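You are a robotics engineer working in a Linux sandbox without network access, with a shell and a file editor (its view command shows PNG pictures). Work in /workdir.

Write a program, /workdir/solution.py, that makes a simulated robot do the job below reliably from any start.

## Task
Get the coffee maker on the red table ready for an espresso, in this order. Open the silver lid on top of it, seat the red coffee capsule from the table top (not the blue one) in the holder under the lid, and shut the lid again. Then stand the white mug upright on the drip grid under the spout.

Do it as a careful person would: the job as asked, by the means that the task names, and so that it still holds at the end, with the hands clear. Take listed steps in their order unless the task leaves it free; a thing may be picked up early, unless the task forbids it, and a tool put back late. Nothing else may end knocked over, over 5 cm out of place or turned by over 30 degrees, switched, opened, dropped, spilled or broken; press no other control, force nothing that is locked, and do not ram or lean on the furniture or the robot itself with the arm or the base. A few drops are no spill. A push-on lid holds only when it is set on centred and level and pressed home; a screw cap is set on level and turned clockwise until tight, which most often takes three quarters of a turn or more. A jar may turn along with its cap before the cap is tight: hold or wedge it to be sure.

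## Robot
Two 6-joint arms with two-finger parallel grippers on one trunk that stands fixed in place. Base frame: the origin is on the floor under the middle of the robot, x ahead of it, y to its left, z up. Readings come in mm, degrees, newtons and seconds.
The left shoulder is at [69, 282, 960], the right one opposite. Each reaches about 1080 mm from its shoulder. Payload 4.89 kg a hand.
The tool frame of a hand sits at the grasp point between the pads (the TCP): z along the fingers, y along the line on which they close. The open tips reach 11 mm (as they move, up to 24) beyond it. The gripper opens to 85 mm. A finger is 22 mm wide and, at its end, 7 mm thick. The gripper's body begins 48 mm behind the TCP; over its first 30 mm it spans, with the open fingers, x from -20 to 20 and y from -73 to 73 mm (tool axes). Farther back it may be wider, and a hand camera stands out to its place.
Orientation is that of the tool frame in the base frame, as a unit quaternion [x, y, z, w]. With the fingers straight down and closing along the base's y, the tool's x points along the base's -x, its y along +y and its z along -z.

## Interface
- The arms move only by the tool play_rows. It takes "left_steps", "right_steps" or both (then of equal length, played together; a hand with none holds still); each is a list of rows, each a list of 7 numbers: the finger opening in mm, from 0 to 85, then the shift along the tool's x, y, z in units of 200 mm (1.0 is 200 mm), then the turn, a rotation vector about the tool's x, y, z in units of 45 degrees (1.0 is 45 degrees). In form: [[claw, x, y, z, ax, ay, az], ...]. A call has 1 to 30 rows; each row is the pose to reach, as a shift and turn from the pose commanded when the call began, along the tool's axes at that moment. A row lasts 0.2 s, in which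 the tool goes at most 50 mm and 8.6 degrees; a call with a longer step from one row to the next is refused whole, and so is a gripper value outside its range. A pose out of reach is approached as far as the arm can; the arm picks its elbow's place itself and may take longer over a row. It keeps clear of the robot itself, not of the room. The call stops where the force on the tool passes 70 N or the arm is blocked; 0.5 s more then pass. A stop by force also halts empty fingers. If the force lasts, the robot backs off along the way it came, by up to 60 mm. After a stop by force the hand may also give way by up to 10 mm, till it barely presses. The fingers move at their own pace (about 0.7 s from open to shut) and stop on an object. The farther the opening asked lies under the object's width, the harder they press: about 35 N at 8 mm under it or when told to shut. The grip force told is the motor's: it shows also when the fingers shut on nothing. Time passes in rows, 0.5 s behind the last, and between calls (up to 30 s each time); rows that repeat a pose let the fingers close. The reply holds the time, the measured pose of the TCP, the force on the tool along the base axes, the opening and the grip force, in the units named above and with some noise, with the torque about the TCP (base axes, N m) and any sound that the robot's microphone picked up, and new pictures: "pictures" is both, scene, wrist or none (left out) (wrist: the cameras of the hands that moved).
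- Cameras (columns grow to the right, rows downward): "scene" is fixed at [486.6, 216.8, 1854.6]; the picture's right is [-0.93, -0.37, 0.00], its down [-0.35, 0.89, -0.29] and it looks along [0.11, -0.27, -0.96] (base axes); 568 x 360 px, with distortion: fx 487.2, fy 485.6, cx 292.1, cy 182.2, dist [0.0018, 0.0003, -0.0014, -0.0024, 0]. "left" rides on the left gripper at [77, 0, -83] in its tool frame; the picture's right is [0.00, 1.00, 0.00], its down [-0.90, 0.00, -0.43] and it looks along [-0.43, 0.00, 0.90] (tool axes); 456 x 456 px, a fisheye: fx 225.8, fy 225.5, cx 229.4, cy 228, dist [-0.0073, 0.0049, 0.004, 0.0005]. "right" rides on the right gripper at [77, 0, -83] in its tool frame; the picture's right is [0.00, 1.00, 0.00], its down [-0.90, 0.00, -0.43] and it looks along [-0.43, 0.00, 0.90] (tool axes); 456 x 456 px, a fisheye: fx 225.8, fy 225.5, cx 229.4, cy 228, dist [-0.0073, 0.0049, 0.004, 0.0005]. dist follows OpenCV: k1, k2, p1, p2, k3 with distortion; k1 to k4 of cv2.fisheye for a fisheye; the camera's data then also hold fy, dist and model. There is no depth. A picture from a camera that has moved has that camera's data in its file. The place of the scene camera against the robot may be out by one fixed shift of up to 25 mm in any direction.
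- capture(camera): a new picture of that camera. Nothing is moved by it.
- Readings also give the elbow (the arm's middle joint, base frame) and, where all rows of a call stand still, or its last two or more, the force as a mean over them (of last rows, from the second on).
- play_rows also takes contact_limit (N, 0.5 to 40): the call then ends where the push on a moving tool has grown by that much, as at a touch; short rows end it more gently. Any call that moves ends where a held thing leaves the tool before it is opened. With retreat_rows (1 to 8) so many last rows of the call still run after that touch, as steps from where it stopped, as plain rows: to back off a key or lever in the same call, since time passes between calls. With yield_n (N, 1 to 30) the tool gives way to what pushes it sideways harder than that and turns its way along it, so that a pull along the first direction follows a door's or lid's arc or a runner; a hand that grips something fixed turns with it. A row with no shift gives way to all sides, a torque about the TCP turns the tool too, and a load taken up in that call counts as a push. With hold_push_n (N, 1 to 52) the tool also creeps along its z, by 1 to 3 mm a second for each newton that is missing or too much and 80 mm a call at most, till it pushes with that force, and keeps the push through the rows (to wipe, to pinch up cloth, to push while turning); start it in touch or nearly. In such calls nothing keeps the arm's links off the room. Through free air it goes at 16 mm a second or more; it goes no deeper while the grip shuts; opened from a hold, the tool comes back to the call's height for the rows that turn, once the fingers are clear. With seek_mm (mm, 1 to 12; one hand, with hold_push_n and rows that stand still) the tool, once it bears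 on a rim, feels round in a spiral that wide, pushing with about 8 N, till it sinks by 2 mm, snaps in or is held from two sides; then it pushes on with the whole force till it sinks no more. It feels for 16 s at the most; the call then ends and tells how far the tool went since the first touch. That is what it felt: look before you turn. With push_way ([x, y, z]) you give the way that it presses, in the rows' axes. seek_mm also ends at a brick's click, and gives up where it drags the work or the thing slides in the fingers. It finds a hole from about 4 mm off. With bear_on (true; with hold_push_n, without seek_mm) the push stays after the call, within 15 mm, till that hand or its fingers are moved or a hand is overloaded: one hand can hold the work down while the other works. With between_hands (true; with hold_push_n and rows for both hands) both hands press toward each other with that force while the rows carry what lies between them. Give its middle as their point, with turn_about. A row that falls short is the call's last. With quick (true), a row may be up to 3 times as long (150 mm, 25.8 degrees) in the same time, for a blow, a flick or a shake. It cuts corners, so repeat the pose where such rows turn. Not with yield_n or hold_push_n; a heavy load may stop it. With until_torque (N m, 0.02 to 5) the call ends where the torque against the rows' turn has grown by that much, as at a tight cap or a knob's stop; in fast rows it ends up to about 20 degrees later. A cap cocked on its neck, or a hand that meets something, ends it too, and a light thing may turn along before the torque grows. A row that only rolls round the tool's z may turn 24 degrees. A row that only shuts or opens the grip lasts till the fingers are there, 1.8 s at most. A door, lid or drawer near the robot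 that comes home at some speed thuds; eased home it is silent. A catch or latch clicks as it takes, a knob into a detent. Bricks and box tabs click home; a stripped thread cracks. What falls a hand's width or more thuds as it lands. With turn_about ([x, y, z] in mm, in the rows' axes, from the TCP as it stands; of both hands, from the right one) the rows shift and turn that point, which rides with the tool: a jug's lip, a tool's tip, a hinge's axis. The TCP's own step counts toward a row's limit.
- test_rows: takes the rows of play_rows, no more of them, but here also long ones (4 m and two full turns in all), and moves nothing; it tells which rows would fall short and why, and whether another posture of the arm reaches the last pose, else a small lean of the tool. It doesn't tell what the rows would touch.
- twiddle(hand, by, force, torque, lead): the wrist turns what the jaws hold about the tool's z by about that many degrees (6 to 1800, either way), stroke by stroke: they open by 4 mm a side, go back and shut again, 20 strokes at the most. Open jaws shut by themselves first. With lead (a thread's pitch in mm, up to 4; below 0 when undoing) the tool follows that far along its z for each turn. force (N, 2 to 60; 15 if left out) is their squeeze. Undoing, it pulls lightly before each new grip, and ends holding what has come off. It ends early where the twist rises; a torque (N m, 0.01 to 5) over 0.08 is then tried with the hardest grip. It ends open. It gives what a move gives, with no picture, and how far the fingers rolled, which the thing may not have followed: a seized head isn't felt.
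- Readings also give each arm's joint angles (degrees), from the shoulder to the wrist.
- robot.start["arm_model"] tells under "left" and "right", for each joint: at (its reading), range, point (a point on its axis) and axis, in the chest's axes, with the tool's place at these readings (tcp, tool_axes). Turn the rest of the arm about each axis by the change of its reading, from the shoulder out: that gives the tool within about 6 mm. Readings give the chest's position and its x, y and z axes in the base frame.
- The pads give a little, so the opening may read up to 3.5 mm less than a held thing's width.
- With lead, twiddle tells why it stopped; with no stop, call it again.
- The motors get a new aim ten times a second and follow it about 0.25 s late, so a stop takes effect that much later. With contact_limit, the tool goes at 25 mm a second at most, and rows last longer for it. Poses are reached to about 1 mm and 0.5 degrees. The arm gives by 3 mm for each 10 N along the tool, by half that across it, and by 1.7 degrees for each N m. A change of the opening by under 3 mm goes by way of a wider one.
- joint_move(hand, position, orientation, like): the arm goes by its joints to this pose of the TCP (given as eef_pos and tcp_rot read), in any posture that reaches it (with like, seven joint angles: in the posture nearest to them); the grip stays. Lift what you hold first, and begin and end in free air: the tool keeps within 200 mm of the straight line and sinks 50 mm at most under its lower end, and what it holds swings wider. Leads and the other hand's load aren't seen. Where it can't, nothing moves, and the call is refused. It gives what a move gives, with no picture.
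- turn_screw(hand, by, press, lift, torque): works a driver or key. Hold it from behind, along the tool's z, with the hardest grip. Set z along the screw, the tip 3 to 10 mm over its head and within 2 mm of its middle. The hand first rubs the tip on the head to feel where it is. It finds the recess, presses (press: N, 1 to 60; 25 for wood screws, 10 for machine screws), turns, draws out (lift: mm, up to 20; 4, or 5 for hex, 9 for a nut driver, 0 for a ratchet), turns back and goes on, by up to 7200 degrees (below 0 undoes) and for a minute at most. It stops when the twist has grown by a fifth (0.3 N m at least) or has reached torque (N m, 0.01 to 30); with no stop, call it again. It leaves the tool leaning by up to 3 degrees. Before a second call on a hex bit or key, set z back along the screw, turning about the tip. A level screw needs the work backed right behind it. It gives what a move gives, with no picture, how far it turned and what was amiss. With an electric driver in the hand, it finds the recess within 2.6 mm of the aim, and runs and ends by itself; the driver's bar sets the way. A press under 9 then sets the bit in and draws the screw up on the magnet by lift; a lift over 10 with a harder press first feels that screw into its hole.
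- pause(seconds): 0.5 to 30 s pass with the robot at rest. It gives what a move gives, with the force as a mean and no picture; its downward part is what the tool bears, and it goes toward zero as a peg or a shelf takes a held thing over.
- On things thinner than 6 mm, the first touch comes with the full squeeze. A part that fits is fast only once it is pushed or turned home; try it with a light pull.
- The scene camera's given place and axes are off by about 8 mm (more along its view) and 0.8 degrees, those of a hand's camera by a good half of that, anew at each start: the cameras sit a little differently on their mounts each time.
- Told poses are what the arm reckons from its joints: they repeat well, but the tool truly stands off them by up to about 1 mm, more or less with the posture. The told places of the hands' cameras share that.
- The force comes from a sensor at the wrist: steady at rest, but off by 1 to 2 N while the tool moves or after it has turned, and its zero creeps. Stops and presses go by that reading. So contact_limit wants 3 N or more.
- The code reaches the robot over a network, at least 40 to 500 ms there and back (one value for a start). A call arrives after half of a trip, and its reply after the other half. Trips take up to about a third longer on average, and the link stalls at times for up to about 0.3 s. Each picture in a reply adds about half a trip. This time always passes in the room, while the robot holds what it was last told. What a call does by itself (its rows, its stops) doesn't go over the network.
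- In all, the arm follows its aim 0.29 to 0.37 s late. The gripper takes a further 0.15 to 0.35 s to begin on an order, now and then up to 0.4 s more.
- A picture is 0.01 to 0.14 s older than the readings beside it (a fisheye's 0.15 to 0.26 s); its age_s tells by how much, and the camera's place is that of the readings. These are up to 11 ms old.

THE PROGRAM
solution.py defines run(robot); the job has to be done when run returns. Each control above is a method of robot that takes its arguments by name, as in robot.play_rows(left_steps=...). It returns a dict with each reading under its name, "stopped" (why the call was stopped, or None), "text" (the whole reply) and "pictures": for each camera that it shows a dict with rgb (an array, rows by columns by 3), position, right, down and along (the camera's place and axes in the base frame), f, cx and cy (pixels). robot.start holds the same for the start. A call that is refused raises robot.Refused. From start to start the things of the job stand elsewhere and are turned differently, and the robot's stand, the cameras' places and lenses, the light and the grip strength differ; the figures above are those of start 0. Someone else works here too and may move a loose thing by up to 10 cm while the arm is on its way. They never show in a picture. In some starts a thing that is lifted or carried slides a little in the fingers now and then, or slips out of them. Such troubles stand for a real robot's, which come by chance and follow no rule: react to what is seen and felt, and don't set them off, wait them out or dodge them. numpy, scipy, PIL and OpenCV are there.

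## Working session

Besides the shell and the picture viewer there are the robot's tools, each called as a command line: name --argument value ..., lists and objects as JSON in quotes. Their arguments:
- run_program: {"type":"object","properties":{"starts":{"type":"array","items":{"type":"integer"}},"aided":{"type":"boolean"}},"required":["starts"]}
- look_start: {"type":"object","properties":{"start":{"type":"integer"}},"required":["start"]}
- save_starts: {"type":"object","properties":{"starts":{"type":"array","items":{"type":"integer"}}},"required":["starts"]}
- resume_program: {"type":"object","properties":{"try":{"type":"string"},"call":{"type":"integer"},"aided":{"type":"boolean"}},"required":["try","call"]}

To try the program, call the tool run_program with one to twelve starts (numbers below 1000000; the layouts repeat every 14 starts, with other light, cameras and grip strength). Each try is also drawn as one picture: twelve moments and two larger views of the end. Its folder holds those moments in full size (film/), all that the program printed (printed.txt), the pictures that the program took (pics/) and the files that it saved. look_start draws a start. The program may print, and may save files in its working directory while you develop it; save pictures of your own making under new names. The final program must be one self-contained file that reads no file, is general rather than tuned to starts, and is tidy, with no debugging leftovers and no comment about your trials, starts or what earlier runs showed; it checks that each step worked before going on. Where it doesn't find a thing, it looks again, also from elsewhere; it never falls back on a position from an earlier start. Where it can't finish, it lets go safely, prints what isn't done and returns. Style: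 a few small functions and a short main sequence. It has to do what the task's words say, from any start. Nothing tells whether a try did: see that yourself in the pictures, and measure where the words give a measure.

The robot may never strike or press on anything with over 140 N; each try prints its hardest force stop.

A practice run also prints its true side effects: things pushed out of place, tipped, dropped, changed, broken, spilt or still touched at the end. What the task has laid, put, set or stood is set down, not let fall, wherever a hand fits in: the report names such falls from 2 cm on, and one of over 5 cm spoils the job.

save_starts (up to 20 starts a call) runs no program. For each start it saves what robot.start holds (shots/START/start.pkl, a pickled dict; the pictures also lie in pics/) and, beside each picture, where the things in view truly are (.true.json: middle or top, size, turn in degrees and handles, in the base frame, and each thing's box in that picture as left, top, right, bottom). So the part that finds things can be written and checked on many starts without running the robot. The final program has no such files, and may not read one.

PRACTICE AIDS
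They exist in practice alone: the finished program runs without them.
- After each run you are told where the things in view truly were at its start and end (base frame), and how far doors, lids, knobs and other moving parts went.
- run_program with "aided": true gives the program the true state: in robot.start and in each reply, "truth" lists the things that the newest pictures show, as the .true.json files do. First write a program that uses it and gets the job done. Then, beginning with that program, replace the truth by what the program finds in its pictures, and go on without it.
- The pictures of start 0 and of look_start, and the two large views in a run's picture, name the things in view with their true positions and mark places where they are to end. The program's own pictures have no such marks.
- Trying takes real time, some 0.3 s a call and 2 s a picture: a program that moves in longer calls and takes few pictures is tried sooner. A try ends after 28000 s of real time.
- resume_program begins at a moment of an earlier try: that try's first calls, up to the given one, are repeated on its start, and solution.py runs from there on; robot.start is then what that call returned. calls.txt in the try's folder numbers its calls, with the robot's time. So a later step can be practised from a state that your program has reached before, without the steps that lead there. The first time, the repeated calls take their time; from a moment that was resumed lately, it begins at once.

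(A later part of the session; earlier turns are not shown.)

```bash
def _say(*a, loud=False):
    s = ' '.join(str(x) for x in a); _S['lines'].append('%5.0f ' % _S.get('time', 0) + s)
    if loud: _S['short'].append(s)
def _name(thing): return {id(RED): 'red', id(BLUE): 'blue', id(MUG): 'mug', id(HOLDER): 'holder'}[id(thing)]
def _true(name):
    T = _S['T']
    if name == 'red' and 'coffee capsule' in T: return np.array(T['coffee capsule']['centre']) + [0, 0, 13]
    if name == 'holder' and 'capsule holder' in T: return np.array(T['capsule holder']['top'])
    if name == 'mug' and 'mug' in T:
        t = T['mug']; a = np.radians(t['yaw']); return np.array(t['centre']) + [-18 * np.cos(a), -18 * np.sin(a), 47.5]
def _piv(frame):
    t = _S['T'].get('coffee maker lid')
    return np.r_[frame.values[:3] - t['pivot'], frame.values[3]] if t else frame.values
def dev(tag, **k):
    if tag == 'start': _S['frame'] = k['frame']
    elif tag == 'find':
        n = _name(k['thing']); t = _true(n); ok = k['score'] + k['share'] > 1.35
        e = None if t is None else _S['frame'].to_base(k['top']) - t
        _say('  find', n, k['top'], 'score %.2f share %.2f r %.1f' % (k['score'], k['share'], k['radius']), 'OK' if ok else 'no', 'err', e, 'pic', len(_S['log']) - 1)
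    elif tag == 'move':
        a = k['arm']; r = k['reply']; off = a.pose[:3] - k['goal'][:3]; held = ''
        for n, w in (('coffee capsule', 47), ('mug', 78)):
            if a.side == 'right' and a.opening < w - 5 and a.holds(w) and n in _S['T']:
                t = _S['T'][n]; held = ('held', a.axes.T @ (np.array(t['centre']) - a.place), 'tilt', t['tilt'])
        odd = bool(r['stopped']) and not (k['guard'] and k['guard'] in (4, 8)) or (not r['stopped'] and np.linalg.norm(off) > 8)
        _say('  move', a.side, a.pose, 'off', off, 'gap', a.gap, 'F', r[a.side + '_force'], 'guard', k['guard'], r['stopped'] or '', *held, loud=odd)
    elif tag == 'grip': _say('  grip', k['arm'].side, k['arm'].opening, k['arm'].gap)
    elif tag == 'top': _say('  top', np.round(k['shares'], 2).tolist())
    elif tag == 'rough': _say('rough %.2f' % k['score'], k['place'], k['degrees'])
    elif tag == 'near': _say('near %.2f' % k['score'], _piv(k['frame']))
    elif tag == 'calibrated':
        _say('mounts', k['left'].mount, k['right'].mount); _say('cal', _piv(k['frame']), loud=True)
        _S['mounts'] = (k['left'].mount.copy(), k['right'].mount.copy(), k['frame'].values.copy())
    elif tag == 'lid': _say('lid %.1f' % k['angle'], k['fits'], _piv(k['frame']), _S['T'].get('coffee maker lid', {}).get('now'), loud=True)
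    elif tag == 'clearest': _say('  clearest', k['poses'][0], k['poses'][-1], 'cost %.0f' % k['arm'].crowding(path(k['poses'], 20)))
    elif tag == 'study':
        n = _name(k['thing']); t = _true(n); h = k['arm'].table.handle
        _say(n, k['top'][:2].round(), '' if t is None else (_S['frame'].to_base(k['top']) - t)[:2], *(('h', h, _S['T'].get('mug', {}).get('yaw', '')) if n == 'mug' else ()), loud=True)
    elif tag == 'done': _say('DONE', k['name'])
class _Spy:
    def __init__(s, robot): s._r = robot; s._note(robot.start)
    def _note(s, rep):
        _S['time'] = rep.get('time', _S.get('time', 0))
        for t in (rep.get('truth') or [])[::-1]: _S['T'][t['name']] = t
        for name, p in (rep.get('pictures') or {}).items():
            _S['log'].append(dict(p, side=name, truth=rep.get('truth'), line=len(_S['lines']), frame=_S['frame'].values.copy() if 'frame' in _S else None))
        for l in (rep.get('text') or '').split('\n'):
            if 'sound' in l or 'heard' in l or 'thud' in l: _say('SOUND', l, loud=True)
    def __getattr__(s, n):
        f = getattr(s._r, n)
        if n in ('start', 'Refused'): return f
        def g(**k):
            rep = f(**k); s._note(rep); return rep
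        return g
_run = run
def run(robot):
    try: _run(_Spy(robot))
    finally:
        open('trace.txt', 'w').write('\n'.join(_S['lines'])); _pickle.dump((_S['log'], _S.get('mounts')), open('log.pkl', 'wb'))
        print(' | '.join(_S['short'])[:900])
E
cat > dev/build.sh <<'E'
#!/bin/bash
cd /workdir
if [ "$1" = final ]; then grep -v '# DEV$' dev/main.py > solution.py; else cat dev/main.py dev/hook.py $1 > solution.py; fi
python3 -c "import ast;ast.parse(open('solution.py').read())" && wc -l solution.py
E
chmod +x dev/build.sh; dev/build.sh
cat > dev/t10.py <<'E'
import sys,time,json; sys.path.insert(0,'dev'); sys.path.insert(0,'.')
import solution as S
from solution import *; from data import *; import kin
print(abs(attitude(20,35,70)-kin.tool(20,35,70)).max())
for side in TOP_LOOKS:
  for look in TOP_LOOKS[side]+HOLDER_LOOKS[side]+(TABLE_LOOKS+GRID_LOOKS if side=='right' else []):
    p=pose(*look,of=CAMERA); print(side,p,[round(kin.ik(side,p[:3]+piv,attitude(*p[3:]))[0]) for piv in ([895,235,1024],[895,135,1024])],Table().crowding(hand_points(p,85)))
for n in STARTS:
    L=log(n); piv=np.array(true(L,'coffee maker lid')['pivot']); f=Frame(); S._S['frame']=f; S._S['lines'].clear()
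    s0=pickle.load(open(f'shots/{n}/start.pkl','rb'))
    t=time.time(); sc,pl,dg=match_top(View(s0['pictures']['scene'],f),np.array([800,50,0]),420,range(860,1200,30),range(-48,49,6),5)
    f.values[:]=*pl,dg; ml,mr=np.zeros(6),np.zeros(6)
    V=[View(p,f,ml) for p in tagged(L,'calL')]+[View(p,f,mr) for p in tagged(L,'calR')[2:]]
    sc2,pl2,dg2=match_top(V[0],np.zeros(3),100,range(-75,61,5),range(-9,10,3),3); f.values[:]=*f.to_base(pl2-2*Z),dg+dg2
    e0=f.values-[*piv,0]; ms=(2.5,2.5,5,.3,.3,.3)
    ok=fit_top(V,[(f.values,(15,15,15,4)),(ml,ms),(mr,ms)]); e1=f.values-[*piv,0]
    a=np.zeros(1); ok2=fit_top([View(tagged(L,'shut')[0],f,ml)],[(f.values,(5,5,.2,.5)),(a,(4,))],a)
    print(n,'%.2f'%sc,pl-piv,'%.2f'%sc2,e0,ok,e1,'lid',ok2,a,f.values-[*piv,0],[l[12:] for l in S._S['lines']],'%.1fs'%(time.time()-t))
E
python3 dev/t10.py
```

```text
830 solution.py
1.1102230246251565e-16
left [-109.8    0.   131.6    0.    10.     0. ] [728, 756] 0
left [ -60.3   42.7  101.7  -60.    40.  -120. ] [672, 677] 2200.0
left [-91.1 -56.9  94.6  25.   40.  130. ] [648, 694] 1305.9767774740471
left [-129.1    0.    69.8    0.    15.     0. ] [656, 686] 0
left [-113.1   19.5   69.8  -25.    15.     0. ] [665, 689] 0
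right [-128.8  -34.5  143.1   30.    36.     0. ] [788, 730] 0
right [-153.6   21.1   93.8   10.    42.  -125. ] [792, 722] 0
right [-88.2 -46.1  93.8  65.   42.  125. ] [780, 731] 2124.6674793585107
right [-125.8  -24.9   57.9   22.    28.     0. ] [798, 736] 0
right [-119.4  -44.4   57.9   45.    28.     0. ] [784, 727] 0
right [-169.8 -290.    41.6    0.    10.     0. ] [694, 653] 0
right [-141.1 -205.7   -8.4  -10.    10.     0. ] [741, 692] 0
right [-126.1 -368.2   11.6   35.    10.     0. ] [682, 655] 0
right [ -49.8 -300.    51.6    0.    10.     0. ] [790, 755] 0
right [-210.   -57.7  -62.7   25.    25.     0. ] [690, 623] 0
right [-164.9 -111.1  -62.7   55.    25.     0. ] [686, 632] 0
0 0.81 [ 10. -15.  16.] 0.81 [-8.  0.  4.  0.] True [ 0.1 -0.6  1.  -0.5] lid True [1.5] [-0.1 -0.6  1.  -0.5] ['[0.99, 1.0, 1.0, 0.99, 0.97]', '[0.99]'] 2.8s
1 0.82 [-30.  10.  16.] 0.81 [-9.  1.  4.  0.] True [-0.1  0.5  0.3  0. ] lid True [1.6] [-0.5  0.4  0.3  0. ] ['[0.98, 1.0, 1.0, 0.98, 0.99]', '[0.99]'] 2.6s
2 0.81 [-10.   5.  16.] 0.77 [-1. -1. -6.  0.] True [-0.8 -0.   0.2  0.3] lid True [1.5] [-0.8  0.   0.3  0.2] ['[0.99, 0.98, 1.0, 0.98, 0.98]', '[1.0]'] 2.6s
3 0.86 [ 10. -10.  16.] 0.82 [-5. -4. -1.  0.] True [-0.   0.4  0.  -0.1] lid True [2.] [-0.3  0.4 -0.  -0.1] ['[1.0, 0.97, 0.98, 0.98, 0.98]', '[1.0]'] 2.8s
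4 0.85 [ 5. 15. 16.] 0.80 [ 2.  0. -1.  0.] True [-0.2  0.3  1.8  0.1] lid True [1.8] [-0.5  0.   1.8  0. ] ['[0.99, 1.0, 1.0, 0.96, 0.93]', '[1.0]'] 2.7s
5 0.85 [-10.   5.  46.] 0.82 [-7. -4.  9.  0.] True [-0.1  0.4  0.2  0.3] lid True [1.6] [-0.3  0.7  0.1  0.2] ['[1.0, 1.0, 1.0, 0.96, 0.99]', '[1.0]'] 2.6s
7 0.88 [ 0. 15. 16.] 0.82 [-3.  0.  4.  0.] True [ 0.9  0.5 -2.4  0.1] lid True [1.5] [-0.3 -0.  -2.5 -0. ] ['[0.98, 1.0, 1.0, 0.95, 0.96]', '[0.98]'] 2.7s
8 0.86 [-25.  15.  46.] 0.80 [-7. -3.  9.  0.] True [-0.6  0.   0.9  0.1] lid True [0.7] [-0.8  0.1  0.9  0. ] ['[1.0, 1.0, 1.0, 0.98, 0.99]', '[0.98]'] 2.6s
9 0.82 [-15.   5.  16.] 0.82 [-3. -1. -1.  0.] True [ 0.4 -0.1 -0.4 -0. ] lid True [1.4] [-0.  -0.3 -0.5 -0.1] ['[1.0, 0.98, 1.0, 0.98, 0.95]', '[0.98]'] 2.4s
10 0.86 [ 5.  5. 16.] 0.80 [-1. -4.  4.  0.] True [ 0.7  0.4 -1.9  0.2] lid True [1.3] [-0.2  0.3 -1.9  0.1] ['[0.99, 1.0, 1.0, 0.97, 0.96]', '[0.98]'] 2.6s
11 0.84 [20. -5. 16.] 0.80 [ 5. -5. -1.  0.] True [-1.1 -1.   4.1  0.1] lid True [1.3] [-0.8 -0.8  4.1  0. ] ['[1.0, 1.0, 1.0, 0.96, 0.95]', '[0.99]'] 2.7s
13 0.86 [ 10. -25.  16.] 0.80 [-5. -1. -1.  0.] True [ 0.2 -0.2 -0.3 -0.3] lid True [1.4] [ 0.2 -0.3 -0.3 -0.3] ['[1.0, 1.0, 1.0, 0.99, 0.99]', '[0.99]'] 2.6s
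```

```bash
cd /workdir; cat dev/build.sh; cat dev/hook.py; sed -n 1,330p dev/main.py
```

```text
#!/bin/bash
cd /workdir
if [ "$1" = final ]; then grep -v '# DEV$' dev/main.py > solution.py; else cat dev/main.py dev/hook.py $1 > solution.py; fi
python3 -c "import ast;ast.parse(open('solution.py').read())" && wc -l solution.py


# ---- development only
import pickle as _pickle
np.set_printoptions(precision=1, suppress=True, linewidth=200)
_S = {'T': {}, 'log': [], 'lines': [], 'short': []}
def _say(*a, loud=False):
    s = ' '.join(str(x) for x in a); _S['lines'].append('%5.0f ' % _S.get('time', 0) + s)
    if loud: _S['short'].append(s)
def _name(thing): return {id(RED): 'red', id(BLUE): 'blue', id(MUG): 'mug', id(HOLDER): 'holder'}[id(thing)]
def _true(name):
    T = _S['T']
    if name == 'red' and 'coffee capsule' in T: return np.array(T['coffee capsule']['centre']) + [0, 0, 13]
    if name == 'holder' and 'capsule holder' in T: return np.array(T['capsule holder']['top'])
    if name == 'mug' and 'mug' in T:
        t = T['mug']; a = np.radians(t['yaw']); return np.array(t['centre']) + [-18 * np.cos(a), -18 * np.sin(a), 47.5]
def _piv(frame):
    t = _S['T'].get('coffee maker lid')
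    return np.r_[frame.values[:3] - t['pivot'], frame.values[3]] if t else frame.values
def dev(tag, **k):
    if tag == 'start': _S['frame'] = k['frame']
    elif tag == 'find':
        n = _name(k['thing']); t = _true(n); ok = k['score'] + k['share'] > 1.35
        e = None if t is None else _S['frame'].to_base(k['top']) - t
        _say('  find', n, k['top'], 'score %.2f share %.2f r %.1f' % (k['score'], k['share'], k['radius']), 'OK' if ok else 'no', 'err', e, 'pic', len(_S['log']) - 1)
    elif tag == 'move':
        a = k['arm']; r = k['reply']; off = a.pose[:3] - k['goal'][:3]; held = ''
        for n, w in (('coffee capsule', 47), ('mug', 78)):
            if a.side == 'right' and a.opening < w - 5 and a.holds(w) and n in _S['T']:
                t = _S['T'][n]; held = ('held', a.axes.T @ (np.array(t['centre']) - a.place), 'tilt', t['tilt'])
        odd = bool(r['stopped']) and not (k['guard'] and k['guard'] in (4, 8)) or (not r['stopped'] and np.linalg.norm(off) > 8)
        _say('  move', a.side, a.pose, 'off', off, 'gap', a.gap, 'F', r[a.side + '_force'], 'guard', k['guard'], r['stopped'] or '', *held, loud=odd)
    elif tag == 'grip': _say('  grip', k['arm'].side, k['arm'].opening, k['arm'].gap)
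    elif tag == 'top': _say('  top', np.round(k['shares'], 2).tolist())
    elif tag == 'rough': _say('rough %.2f' % k['score'], k['place'], k['degrees'])
    elif tag == 'near': _say('near %.2f' % k['score'], _piv(k['frame']))
    elif tag == 'calibrated':
        _say('mounts', k['left'].mount, k['right'].mount); _say('cal', _piv(k['frame']), loud=True)
        _S['mounts'] = (k['left'].mount.copy(), k['right'].mount.copy(), k['frame'].values.copy())
    elif tag == 'lid': _say('lid %.1f' % k['angle'], k['fits'], _piv(k['frame']), _S['T'].get('coffee maker lid', {}).get('now'), loud=True)
    elif tag == 'clearest': _say('  clearest', k['poses'][0], k['poses'][-1], 'cost %.0f' % k['arm'].crowding(path(k['poses'], 20)))
    elif tag == 'study':
        n = _name(k['thing']); t = _true(n); h = k['arm'].table.handle
        _say(n, k['top'][:2].round(), '' if t is None else (_S['frame'].to_base(k['top']) - t)[:2], *(('h', h, _S['T'].get('mug', {}).get('yaw', '')) if n == 'mug' else ()), loud=True)
    elif tag == 'done': _say('DONE', k['name'])
class _Spy:
    def __init__(s, robot): s._r = robot; s._note(robot.start)
    def _note(s, rep):
        _S['time'] = rep.get('time', _S.get('time', 0))
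        for t in (rep.get('truth') or [])[::-1]: _S['T'][t['name']] = t
        for name, p in (rep.get('pictures') or {}).items():
            _S['log'].append(dict(p, side=name, truth=rep.get('truth'), line=len(_S['lines']), frame=_S['frame'].values.copy() if 'frame' in _S else None))
        for l in (rep.get('text') or '').split('\n'):
            if 'sound' in l or 'heard' in l or 'thud' in l: _say('SOUND', l, loud=True)
    def __getattr__(s, n):
        f = getattr(s._r, n)
        if n in ('start', 'Refused'): return f
        def g(**k):
            rep = f(**k); s._note(rep); return rep
        return g
_run = run
def run(robot):
    try: _run(_Spy(robot))
    finally:
        open('trace.txt', 'w').write('\n'.join(_S['lines'])); _pickle.dump((_S['log'], _S.get('mounts')), open('log.pkl', 'wb'))
        print(' | '.join(_S['short'])[:900])
"""Get the coffee maker ready: open the lid, seat the red capsule, shut the lid, stand the mug on the grid.

The left hand works the lid, the right hand the capsule and the mug. Places are in mm in the machine's
frame: origin in the middle of the lid's hinge, x to its back, y to the left, z up. A pose of a hand is
[x, y, z, heading, tilt, roll]: the fingers lean by tilt degrees from straight down toward the heading.
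"""
from collections import namedtuple
from itertools import product

import cv2
import numpy as np
from scipy.ndimage import gaussian_filter1d
from scipy.optimize import least_squares
from scipy.spatial.transform import Rotation

X, Y, Z = np.eye(3)
TRIES = 6

# The machine's shape.
TABLE_TOP = -303
PLATE = np.array([(-17, -53), (-17, 53), (-100, 53), (-128, 25.5), (-128, -25.5), (-100, -53)])
DARK_BUTTON, WHITE_BUTTON = np.array([97, 29.7, 6.5]), np.array([97, -29.7, 6.5])
LID_BAR, LID_TOP, LID_UNDERSIDE = np.array([-106, 0, 17]), np.array([-128, 0, 0]), np.array([-130, 0, -51])
HOLDER_FLOOR, GRID = np.array([-76, 0, -66]), np.array([-87, -1, -292])

# Round things are told by an edge of this radius and height across which the shade (weights on log RGB)
# rises outward, and by the tint inside it. Only the far side of the edge counts where the body hides the rest.
Round = namedtuple('Round', 'radius height shade tint whole')
RED = Round(23, 26, (-0.6, 0.6, 0.5), lambda r, g, b: (r > g + 0.1) & (r > b + 0.15), False)
BLUE = Round(23, 26, (0.9, 0.6, -0.7), lambda r, g, b: b > r + 0.04, False)
MUG = Round(35.3, 95, (0, 0, 1), lambda r, g, b: (abs(r - b) < 0.11) & (abs(r - g) < 0.07), True)
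HOLDER = Round(25, 0, (0.4, 0.3, 0.3), lambda r, g, b: r < g + 0.1, False)
CAPSULE_WIDTH, MUG_WIDTH = 47, 78
HANDLE_ARC = np.array([(45, -8), (50, -6), (55, -7), (60, -9), (65, -13), (70, -20)])  # out from the axis, up from the rim
HANDLE_WAYS = np.arange(-180, 180, 3)

# Upright blocks to keep clear of: middle x, y, half length, half width, rounding, bottom, top.
FIXTURES = [(105, 0, 135, 56, 10, TABLE_TOP, 10),       # body
            (-70, 0, 62, 56, 10, -115, 22),             # head and spout
            (-5, 0, 35, 56, 10, 0, 145),                # open lid
            (-85, 0, 35, 40, 10, TABLE_TOP, -290),      # drip tray
            (250, -300, 100, 250, 10, TABLE_TOP, 15)]   # back of the table, where other things stand

# The hand: where its camera sits, and the grips.
CAMERA = np.array([77, 0, -83])
CAPSULE_TILT, CAPSULE_PINCH, HOLDER_HEADING = 37, np.array([2, 0, 9]), 14
MUG_TILT, MUG_HEADING, HANDLE_ASIDE = 62, 25, 45

# Where the hands wait, and where their cameras look from: place of the camera, heading, tilt, roll.
PARK = {'left': (-330, 150, 170, 0, 15, 0), 'right': (-250, -330, 100, 0, 10, 0)}
TOP_LOOKS = {'left': [((-200, 0, 200), 0, 10, 0), ((-130, 30, 190), -60, 40, -120), ((-130, -10, 190), 25, 40, 130)],
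             'right': [((-225, -90, 165), 30, 36, 0), ((-165, -45, 185), 10, 42, -125), ((-155, -40, 185), 65, 42, 125)]}
TABLE_LOOKS = [((-260, -290, 110), 0, 10, 0), ((-230, -190, 60), -10, 10, 0), ((-200, -420, 80), 35, 10, 0),
               ((-140, -300, 120), 0, 10, 0)]
HOLDER_LOOKS = {'left': [((-225, 0, 130), 0, 15, 0), ((-200, 60, 130), -25, 15, 0)],
                'right': [((-225, -65, 95), 22, 28, 0), ((-195, -120, 95), 45, 28, 0)]}
GRID_LOOKS = [((-305, -102, -20), 25, 25, 0), ((-225, -197, -20), 55, 25, 0)]


class Unfinished(Exception):
    """A step that could not be done."""


# ---------------------------------------------------------------- geometry

def turn(axis, degrees):
    return Rotation.from_rotvec(np.multiply.outer(degrees, axis), degrees=True).as_matrix()


def wrap(degrees):
    return (degrees + 180) % 360 - 180


def attitude(heading, tilt, roll):
    return turn(Z, heading) @ turn(Y, 180 - tilt) @ turn(Z, roll)


def pose(place, heading, tilt, roll=0, of=(0, 0, 0)):
    """The pose that brings the point `of` of the hand to the place."""
    return np.r_[place - attitude(heading, tilt, roll) @ of, heading, tilt, roll]


def shifted(start, shift):
    return start + np.r_[shift, 0, 0, 0]


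def path(poses, step=40):
    """Evenly spaced poses along straight lines through the given ones."""
    legs = []
    for a, b in zip(poses, poses[1:]):
        count = max(1, np.linalg.norm((b - a)[:3]) / step, abs(b - a)[3:].sum() / 7)
        legs.append(np.linspace(a, b, int(np.ceil(count)) + 1)[1:])
    return np.vstack(legs)


def lattice(middle, half_x, half_y, step):
    xs, ys = (step * np.arange(-(half // step), half // step + 1) for half in (half_x, half_y))
    return middle + xs[:, None, None] * X + ys[None, :, None] * Y


def circle(middle, radius, count):
    """An outline: rows of a point and the outward direction there."""
    outward = turn(Z, np.arange(count) * 360 / count) @ X
    return np.hstack([middle + radius * outward, outward])


def polygon(corners, height):
    rows = []
    for a, b in zip(corners, np.roll(corners, -1, 0)):
        length = np.linalg.norm(b - a)
        along = (b - a) / length
        rows += [[*(a + s * along), height, along[1], -along[0], 0] for s in np.arange(5, length - 4, 4.5)]
    return np.array(rows)


class Frame:
    """The machine's place (x, y, z) and turn in the robot's base frame."""

    def __init__(self):
        self.values = np.zeros(4)

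    @property
    def axes(self):
        return turn(Z, self.values[3])

    def to_base(self, points):
        return self.values[:3] + points @ self.axes.T

    def from_base(self, points):
        return (points - self.values[:3]) @ self.axes


# ---------------------------------------------------------------- seeing

class View:
    """A picture, with the correction (shift and turn) of its camera's mount."""

    def __init__(self, picture, frame, mount=np.zeros(6)):
        self.picture, self.frame, self.mount = picture, frame, mount
        self.told_axes = np.array([picture[name] for name in ('right', 'down', 'along')])
        self.image = cv2.GaussianBlur(np.float32(picture['rgb']), (0, 0), 0.7)

    @property
    def eye(self):
        return self.frame.from_base(self.picture['position'] + self.mount[:3] @ self.told_axes)

    def project(self, points):
        lens = self.picture
        axes = Rotation.from_rotvec(self.mount[3:], degrees=True).as_matrix() @ self.told_axes @ self.frame.axes
        x, y, z = np.moveaxis((points - self.eye) @ axes.T, -1, 0)
        off_axis = np.hypot(x, y) + 1e-9
        if lens['model'] == 'fisheye':
            radius, terms = np.arctan2(off_axis, z), lens['dist'][3::-1]
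        else:
            radius, terms = off_axis / np.maximum(z, 1), lens['dist'][1::-1]
        scale = np.minimum(radius, 2) * np.polyval([*terms, 1], np.minimum(radius, 1.2) ** 2) / off_axis
        return np.stack([lens['f'] * scale * x + lens['cx'], lens['fy'] * scale * y + lens['cy']], -1)

    def colours(self, points):
        return cv2.remap(self.image, np.float32(self.project(points)), None, cv2.INTER_LINEAR)

    def faces(self, outline):
        """How squarely each point of an outline faces the camera, from -1 to 1."""
        toward = (self.eye - outline[:, :3])[:, :2]
        return (toward * outline[:, 3:5]).sum(1) / (np.linalg.norm(toward, axis=1) + 20)


def shade_of(colours, weights):
    return np.log(colours + 30) @ np.float32(weights)


def trace(view, outline, shade, reach):
    """Where the shade rises most across an outline: the pixels, the way across there, and which were found."""
    points, outward = outline[:, :3], outline[:, 3:]
    offsets = np.arange(-reach - 2, reach + 2.1, 0.25)
    profiles = shade_of(view.colours(points[:, None] + offsets[:, None] * outward[:, None]), shade)
    rise = gaussian_filter1d(profiles, 3, axis=1, order=1)[:, 8:-8]
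    peak = rise.argmax(1)
    along = view.project(points + np.cross(Z, outward)) - view.project(points)
    across = along[:, ::-1] * [1, -1] / (np.linalg.norm(along, axis=1, keepdims=True) + 1e-9)
    found = (rise.max(1) > 0.006) & (peak > 0) & (peak < rise.shape[1] - 1)
    return view.project(points + offsets[peak + 8, None] * outward), across, found


def adjust(unknowns, edges, reaches, traces=None):
    """Change the unknowns (pairs of an array and its spread) till the outlines that edges() lists lie on
    the edges in their views. Gives the share of each outline that then does."""
    arrays = [array for array, _ in unknowns]
    start, spread = np.concatenate(arrays), np.concatenate([spread for _, spread in unknowns])

    def misses(steps):
        for array, part in zip(arrays, np.split(start + steps * spread, np.cumsum([len(a) for a in arrays]))):
            array[:] = part
        return [np.where(found, ((view.project(outline[:, :3]) - pixels) * across).sum(1), 99)
                for (view, outline, _), (pixels, across, found) in zip(edges(), traces)]

    def cost(steps, scale):
        miss = np.concatenate(misses(steps))
        return np.r_[np.sign(miss) * scale * np.sqrt(np.log1p((miss / scale) ** 2)), 0.7 * steps]

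    steps = np.zeros(len(start))
    for count, reach in enumerate(reaches):
        if count or traces is None:
            traces = [trace(*edge, reach) for edge in edges()]
        steps = least_squares(cost, steps, args=(reach / 4,), max_nfev=30).x
        shares = [np.mean(abs(miss) < 1) for miss in misses(steps)]
    return shares


def top_features(colours, step):
    green = np.clip(colours[..., 1] - np.maximum(colours[..., 0], colours[..., 2]), 0, 30)
    light = shade_of(colours, (0, 0, 1))
    return green, light - cv2.GaussianBlur(light, (0, 0), 12 / step)


def top_template(step):
    """The machine from above: silver lid with a dark plate, green body with two buttons."""
    points = lattice(np.zeros(3), 160, 80, step)
    x, y = points[..., 0], abs(points[..., 1])
    colours = np.full(points.shape, 80, np.float32)
    colours[(x < -5) & (x > -141) & (y < 65) & (y - x < 172)] = (115, 135, 155)
    colours[(x < -17) & (x > -128) & (y < 53) & (y - x < 153)] = (30, 45, 70)
    colours[(x > 1) & (x < 135) & (y < 64)] = (140, 185, 145)
    colours[np.linalg.norm(points - DARK_BUTTON, axis=2) < 13] = (35, 45, 50)
    colours[np.linalg.norm(points - WHITE_BUTTON, axis=2) < 13] = (210, 235, 240)
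    return top_features(cv2.GaussianBlur(colours, (0, 0), 0.7), step)


def match_top(view, middle, span, heights, turns, step):
    """The best match of the machine's top: its score, place and turn."""
    templates = top_template(step)
    rows, columns = templates[0].shape
    matches = []
    for height, degrees in product(heights, turns):
        points = lattice(height * Z, span + 160, span + 80, step) @ turn(Z, degrees).T + middle
        features = top_features(view.colours(points), step)
        scores = sum(cv2.matchTemplate(f, t, cv2.TM_CCOEFF_NORMED) for f, t in zip(features, templates)) / 2
        _, score, _, (column, row) = cv2.minMaxLoc(scores)
        matches.append((score, points[row + rows // 2, column + columns // 2], degrees))
    return max(matches, key=lambda match: match[0])


def top_edges(view, lid_angle=0):
    """The outlines of the lid's plate and the buttons; their near sides end at their feet."""
    plate, dark = polygon(PLATE, 3.3), circle(DARK_BUTTON, 9.6, 12)
    for outline in plate, dark:
        outline[:, 2] -= 3 * np.clip(0.5 + 4 * view.faces(outline), 0, 1)
    plate = (plate.reshape(-1, 3) @ turn(Y, lid_angle).T).reshape(-1, 6)
    white = circle(WHITE_BUTTON, 10.7, 12) * [1, 1, 1, -1, -1, -1]
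    return view, np.vstack([plate, dark, white]), (0, 0.3, 0.7)


def fit_top(views, unknowns, lid_angle=(0,), span=35):
    """Fit the unknowns to the machine's top in these views; tell whether it fits in all of them."""
    traces = []
    for view in views:
        _, outline, shade = top_edges(view)
        place = match_top(view, np.zeros(3), span, [2], [0], 1.5)[1]
        traces.append(trace(view, outline + [*place[:2], 0, 0, 0, 0], shade, 4))
    shares = adjust(unknowns, lambda: [top_edges(view, lid_angle[0]) for view in views], (6, 5, 3, 2.5), traces)
    dev('top', shares=shares)  # DEV
    return min(shares) > 0.55


def find(view, thing, middle, half_x, half_y):
    """The middle of a round thing's edge, sought at the height of `middle`; None if it isn't seen."""
    points = lattice(middle, half_x + 40, half_y + 40, 2)
    colours = cv2.GaussianBlur(view.colours(points), (0, 0), 0.6)
    slopes = np.gradient(shade_of(colours, thing.shade), 2)
    offsets = lattice(np.zeros(3), 42, 42, 2)
    distance = np.linalg.norm(offsets, axis=2) + 1e-6
    ring, disc = np.exp(-((distance - thing.radius + 0.7) / 2) ** 2), 1.0 * (distance < thing.radius - 2)
    scores = sum(cv2.filter2D(slope / (np.hypot(*slopes) + 0.01), -1, ring / ring.sum() * offsets[..., k] / distance)
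                 for k, slope in enumerate(slopes))
    inside = cv2.filter2D(colours, -1, disc / disc.sum())
    scores = (scores * thing.tint(*np.moveaxis(inside / (inside.sum(2, keepdims=True) + 1), 2, 0)))[20:-20, 20:-20]
    top = points[20:-20, 20:-20].reshape(-1, 3)[scores.argmax()].copy()
    if scores.max() < 0.4:
        return None
    radius = np.array([thing.radius], float)
    used = thing.whole | (view.faces(circle(top, thing.radius, 48)) < 0.25)
    share, = adjust([(top[:2], (5, 5)), (radius, (0.7,))],
                    lambda: [(view, circle(top, radius[0], 48)[used], thing.shade)], (6, 2.5))
    dev('find', thing=thing, top=top, score=scores.max(), share=share, radius=radius[0], view=view)  # DEV
    return top if scores.max() + share > 1.35 else None


def handle_votes(view, rim):
    """For each way round the mug, how much it shows a narrow strip of the rim's colour."""
    def difference(points):
        change = np.log(view.colours(points) + 30) - np.log(rim_colour + 30)
        light = change.mean(-1, keepdims=True)
        return np.linalg.norm(3 * (change - light) + 0.4 * light, axis=-1)

    outward, sideways = turn(Z, HANDLE_WAYS) @ X, turn(Z, HANDLE_WAYS) @ Y
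    rim_colour = np.median(view.colours((rim + 37 * outward)[None]), axis=(0, 1))
    arcs = rim + HANDLE_ARC[:, :1, None] * outward + HANDLE_ARC[:, 1:, None] * Z
    left, near_left, near_right, right = (difference(arcs + k * sideways) for k in (11, 2.5, -2.5, -11))
    at_rim_level = arcs + (view.eye - arcs) * (rim[2] - arcs[..., 2:]) / (view.eye[2] - arcs[..., 2:])
    visible = np.linalg.norm(at_rim_level - rim, axis=-1) > 41
    votes = np.clip(np.minimum(left, right) - (near_left + near_right) / 2, -0.3, 0.3) * visible
    return votes.sum(0) / (visible.sum(0) + 1) * (view.eye - rim)[2] / np.linalg.norm(view.eye - rim) ** 3


class Table:
    """Where the loose things beside the machine were last seen."""

    def __init__(self):
        self.tops, self.votes = {}, 0

    @property
    def handle(self):
        return HANDLE_WAYS[np.argmax(self.votes)]

    def note(self, view):
        """Take in a view; gives the things that it shows."""
        seen = {thing: find(view, thing, np.array([20, -290, TABLE_TOP + thing.height]), 170, 204)
                for thing in (RED, BLUE, MUG)}
        seen = {thing: top for thing, top in seen.items() if top is not None}
        if MUG in seen:
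            stayed = MUG in self.tops and np.linalg.norm(seen[MUG] - self.tops[MUG]) < 12
            self.votes = self.votes * stayed + handle_votes(view, seen[MUG])
        self.tops.update(seen)
        return seen

    def crowding(self, points):
        """A cost that grows as the points come within 20 mm of each thing."""
        blocks = FIXTURES + [(*top[:2], 0, 0, MUG_WIDTH / 2 if thing is MUG else CAPSULE_WIDTH / 2, TABLE_TOP, top[2])
                             for thing, top in self.tops.items()]
        if MUG in self.tops:
```

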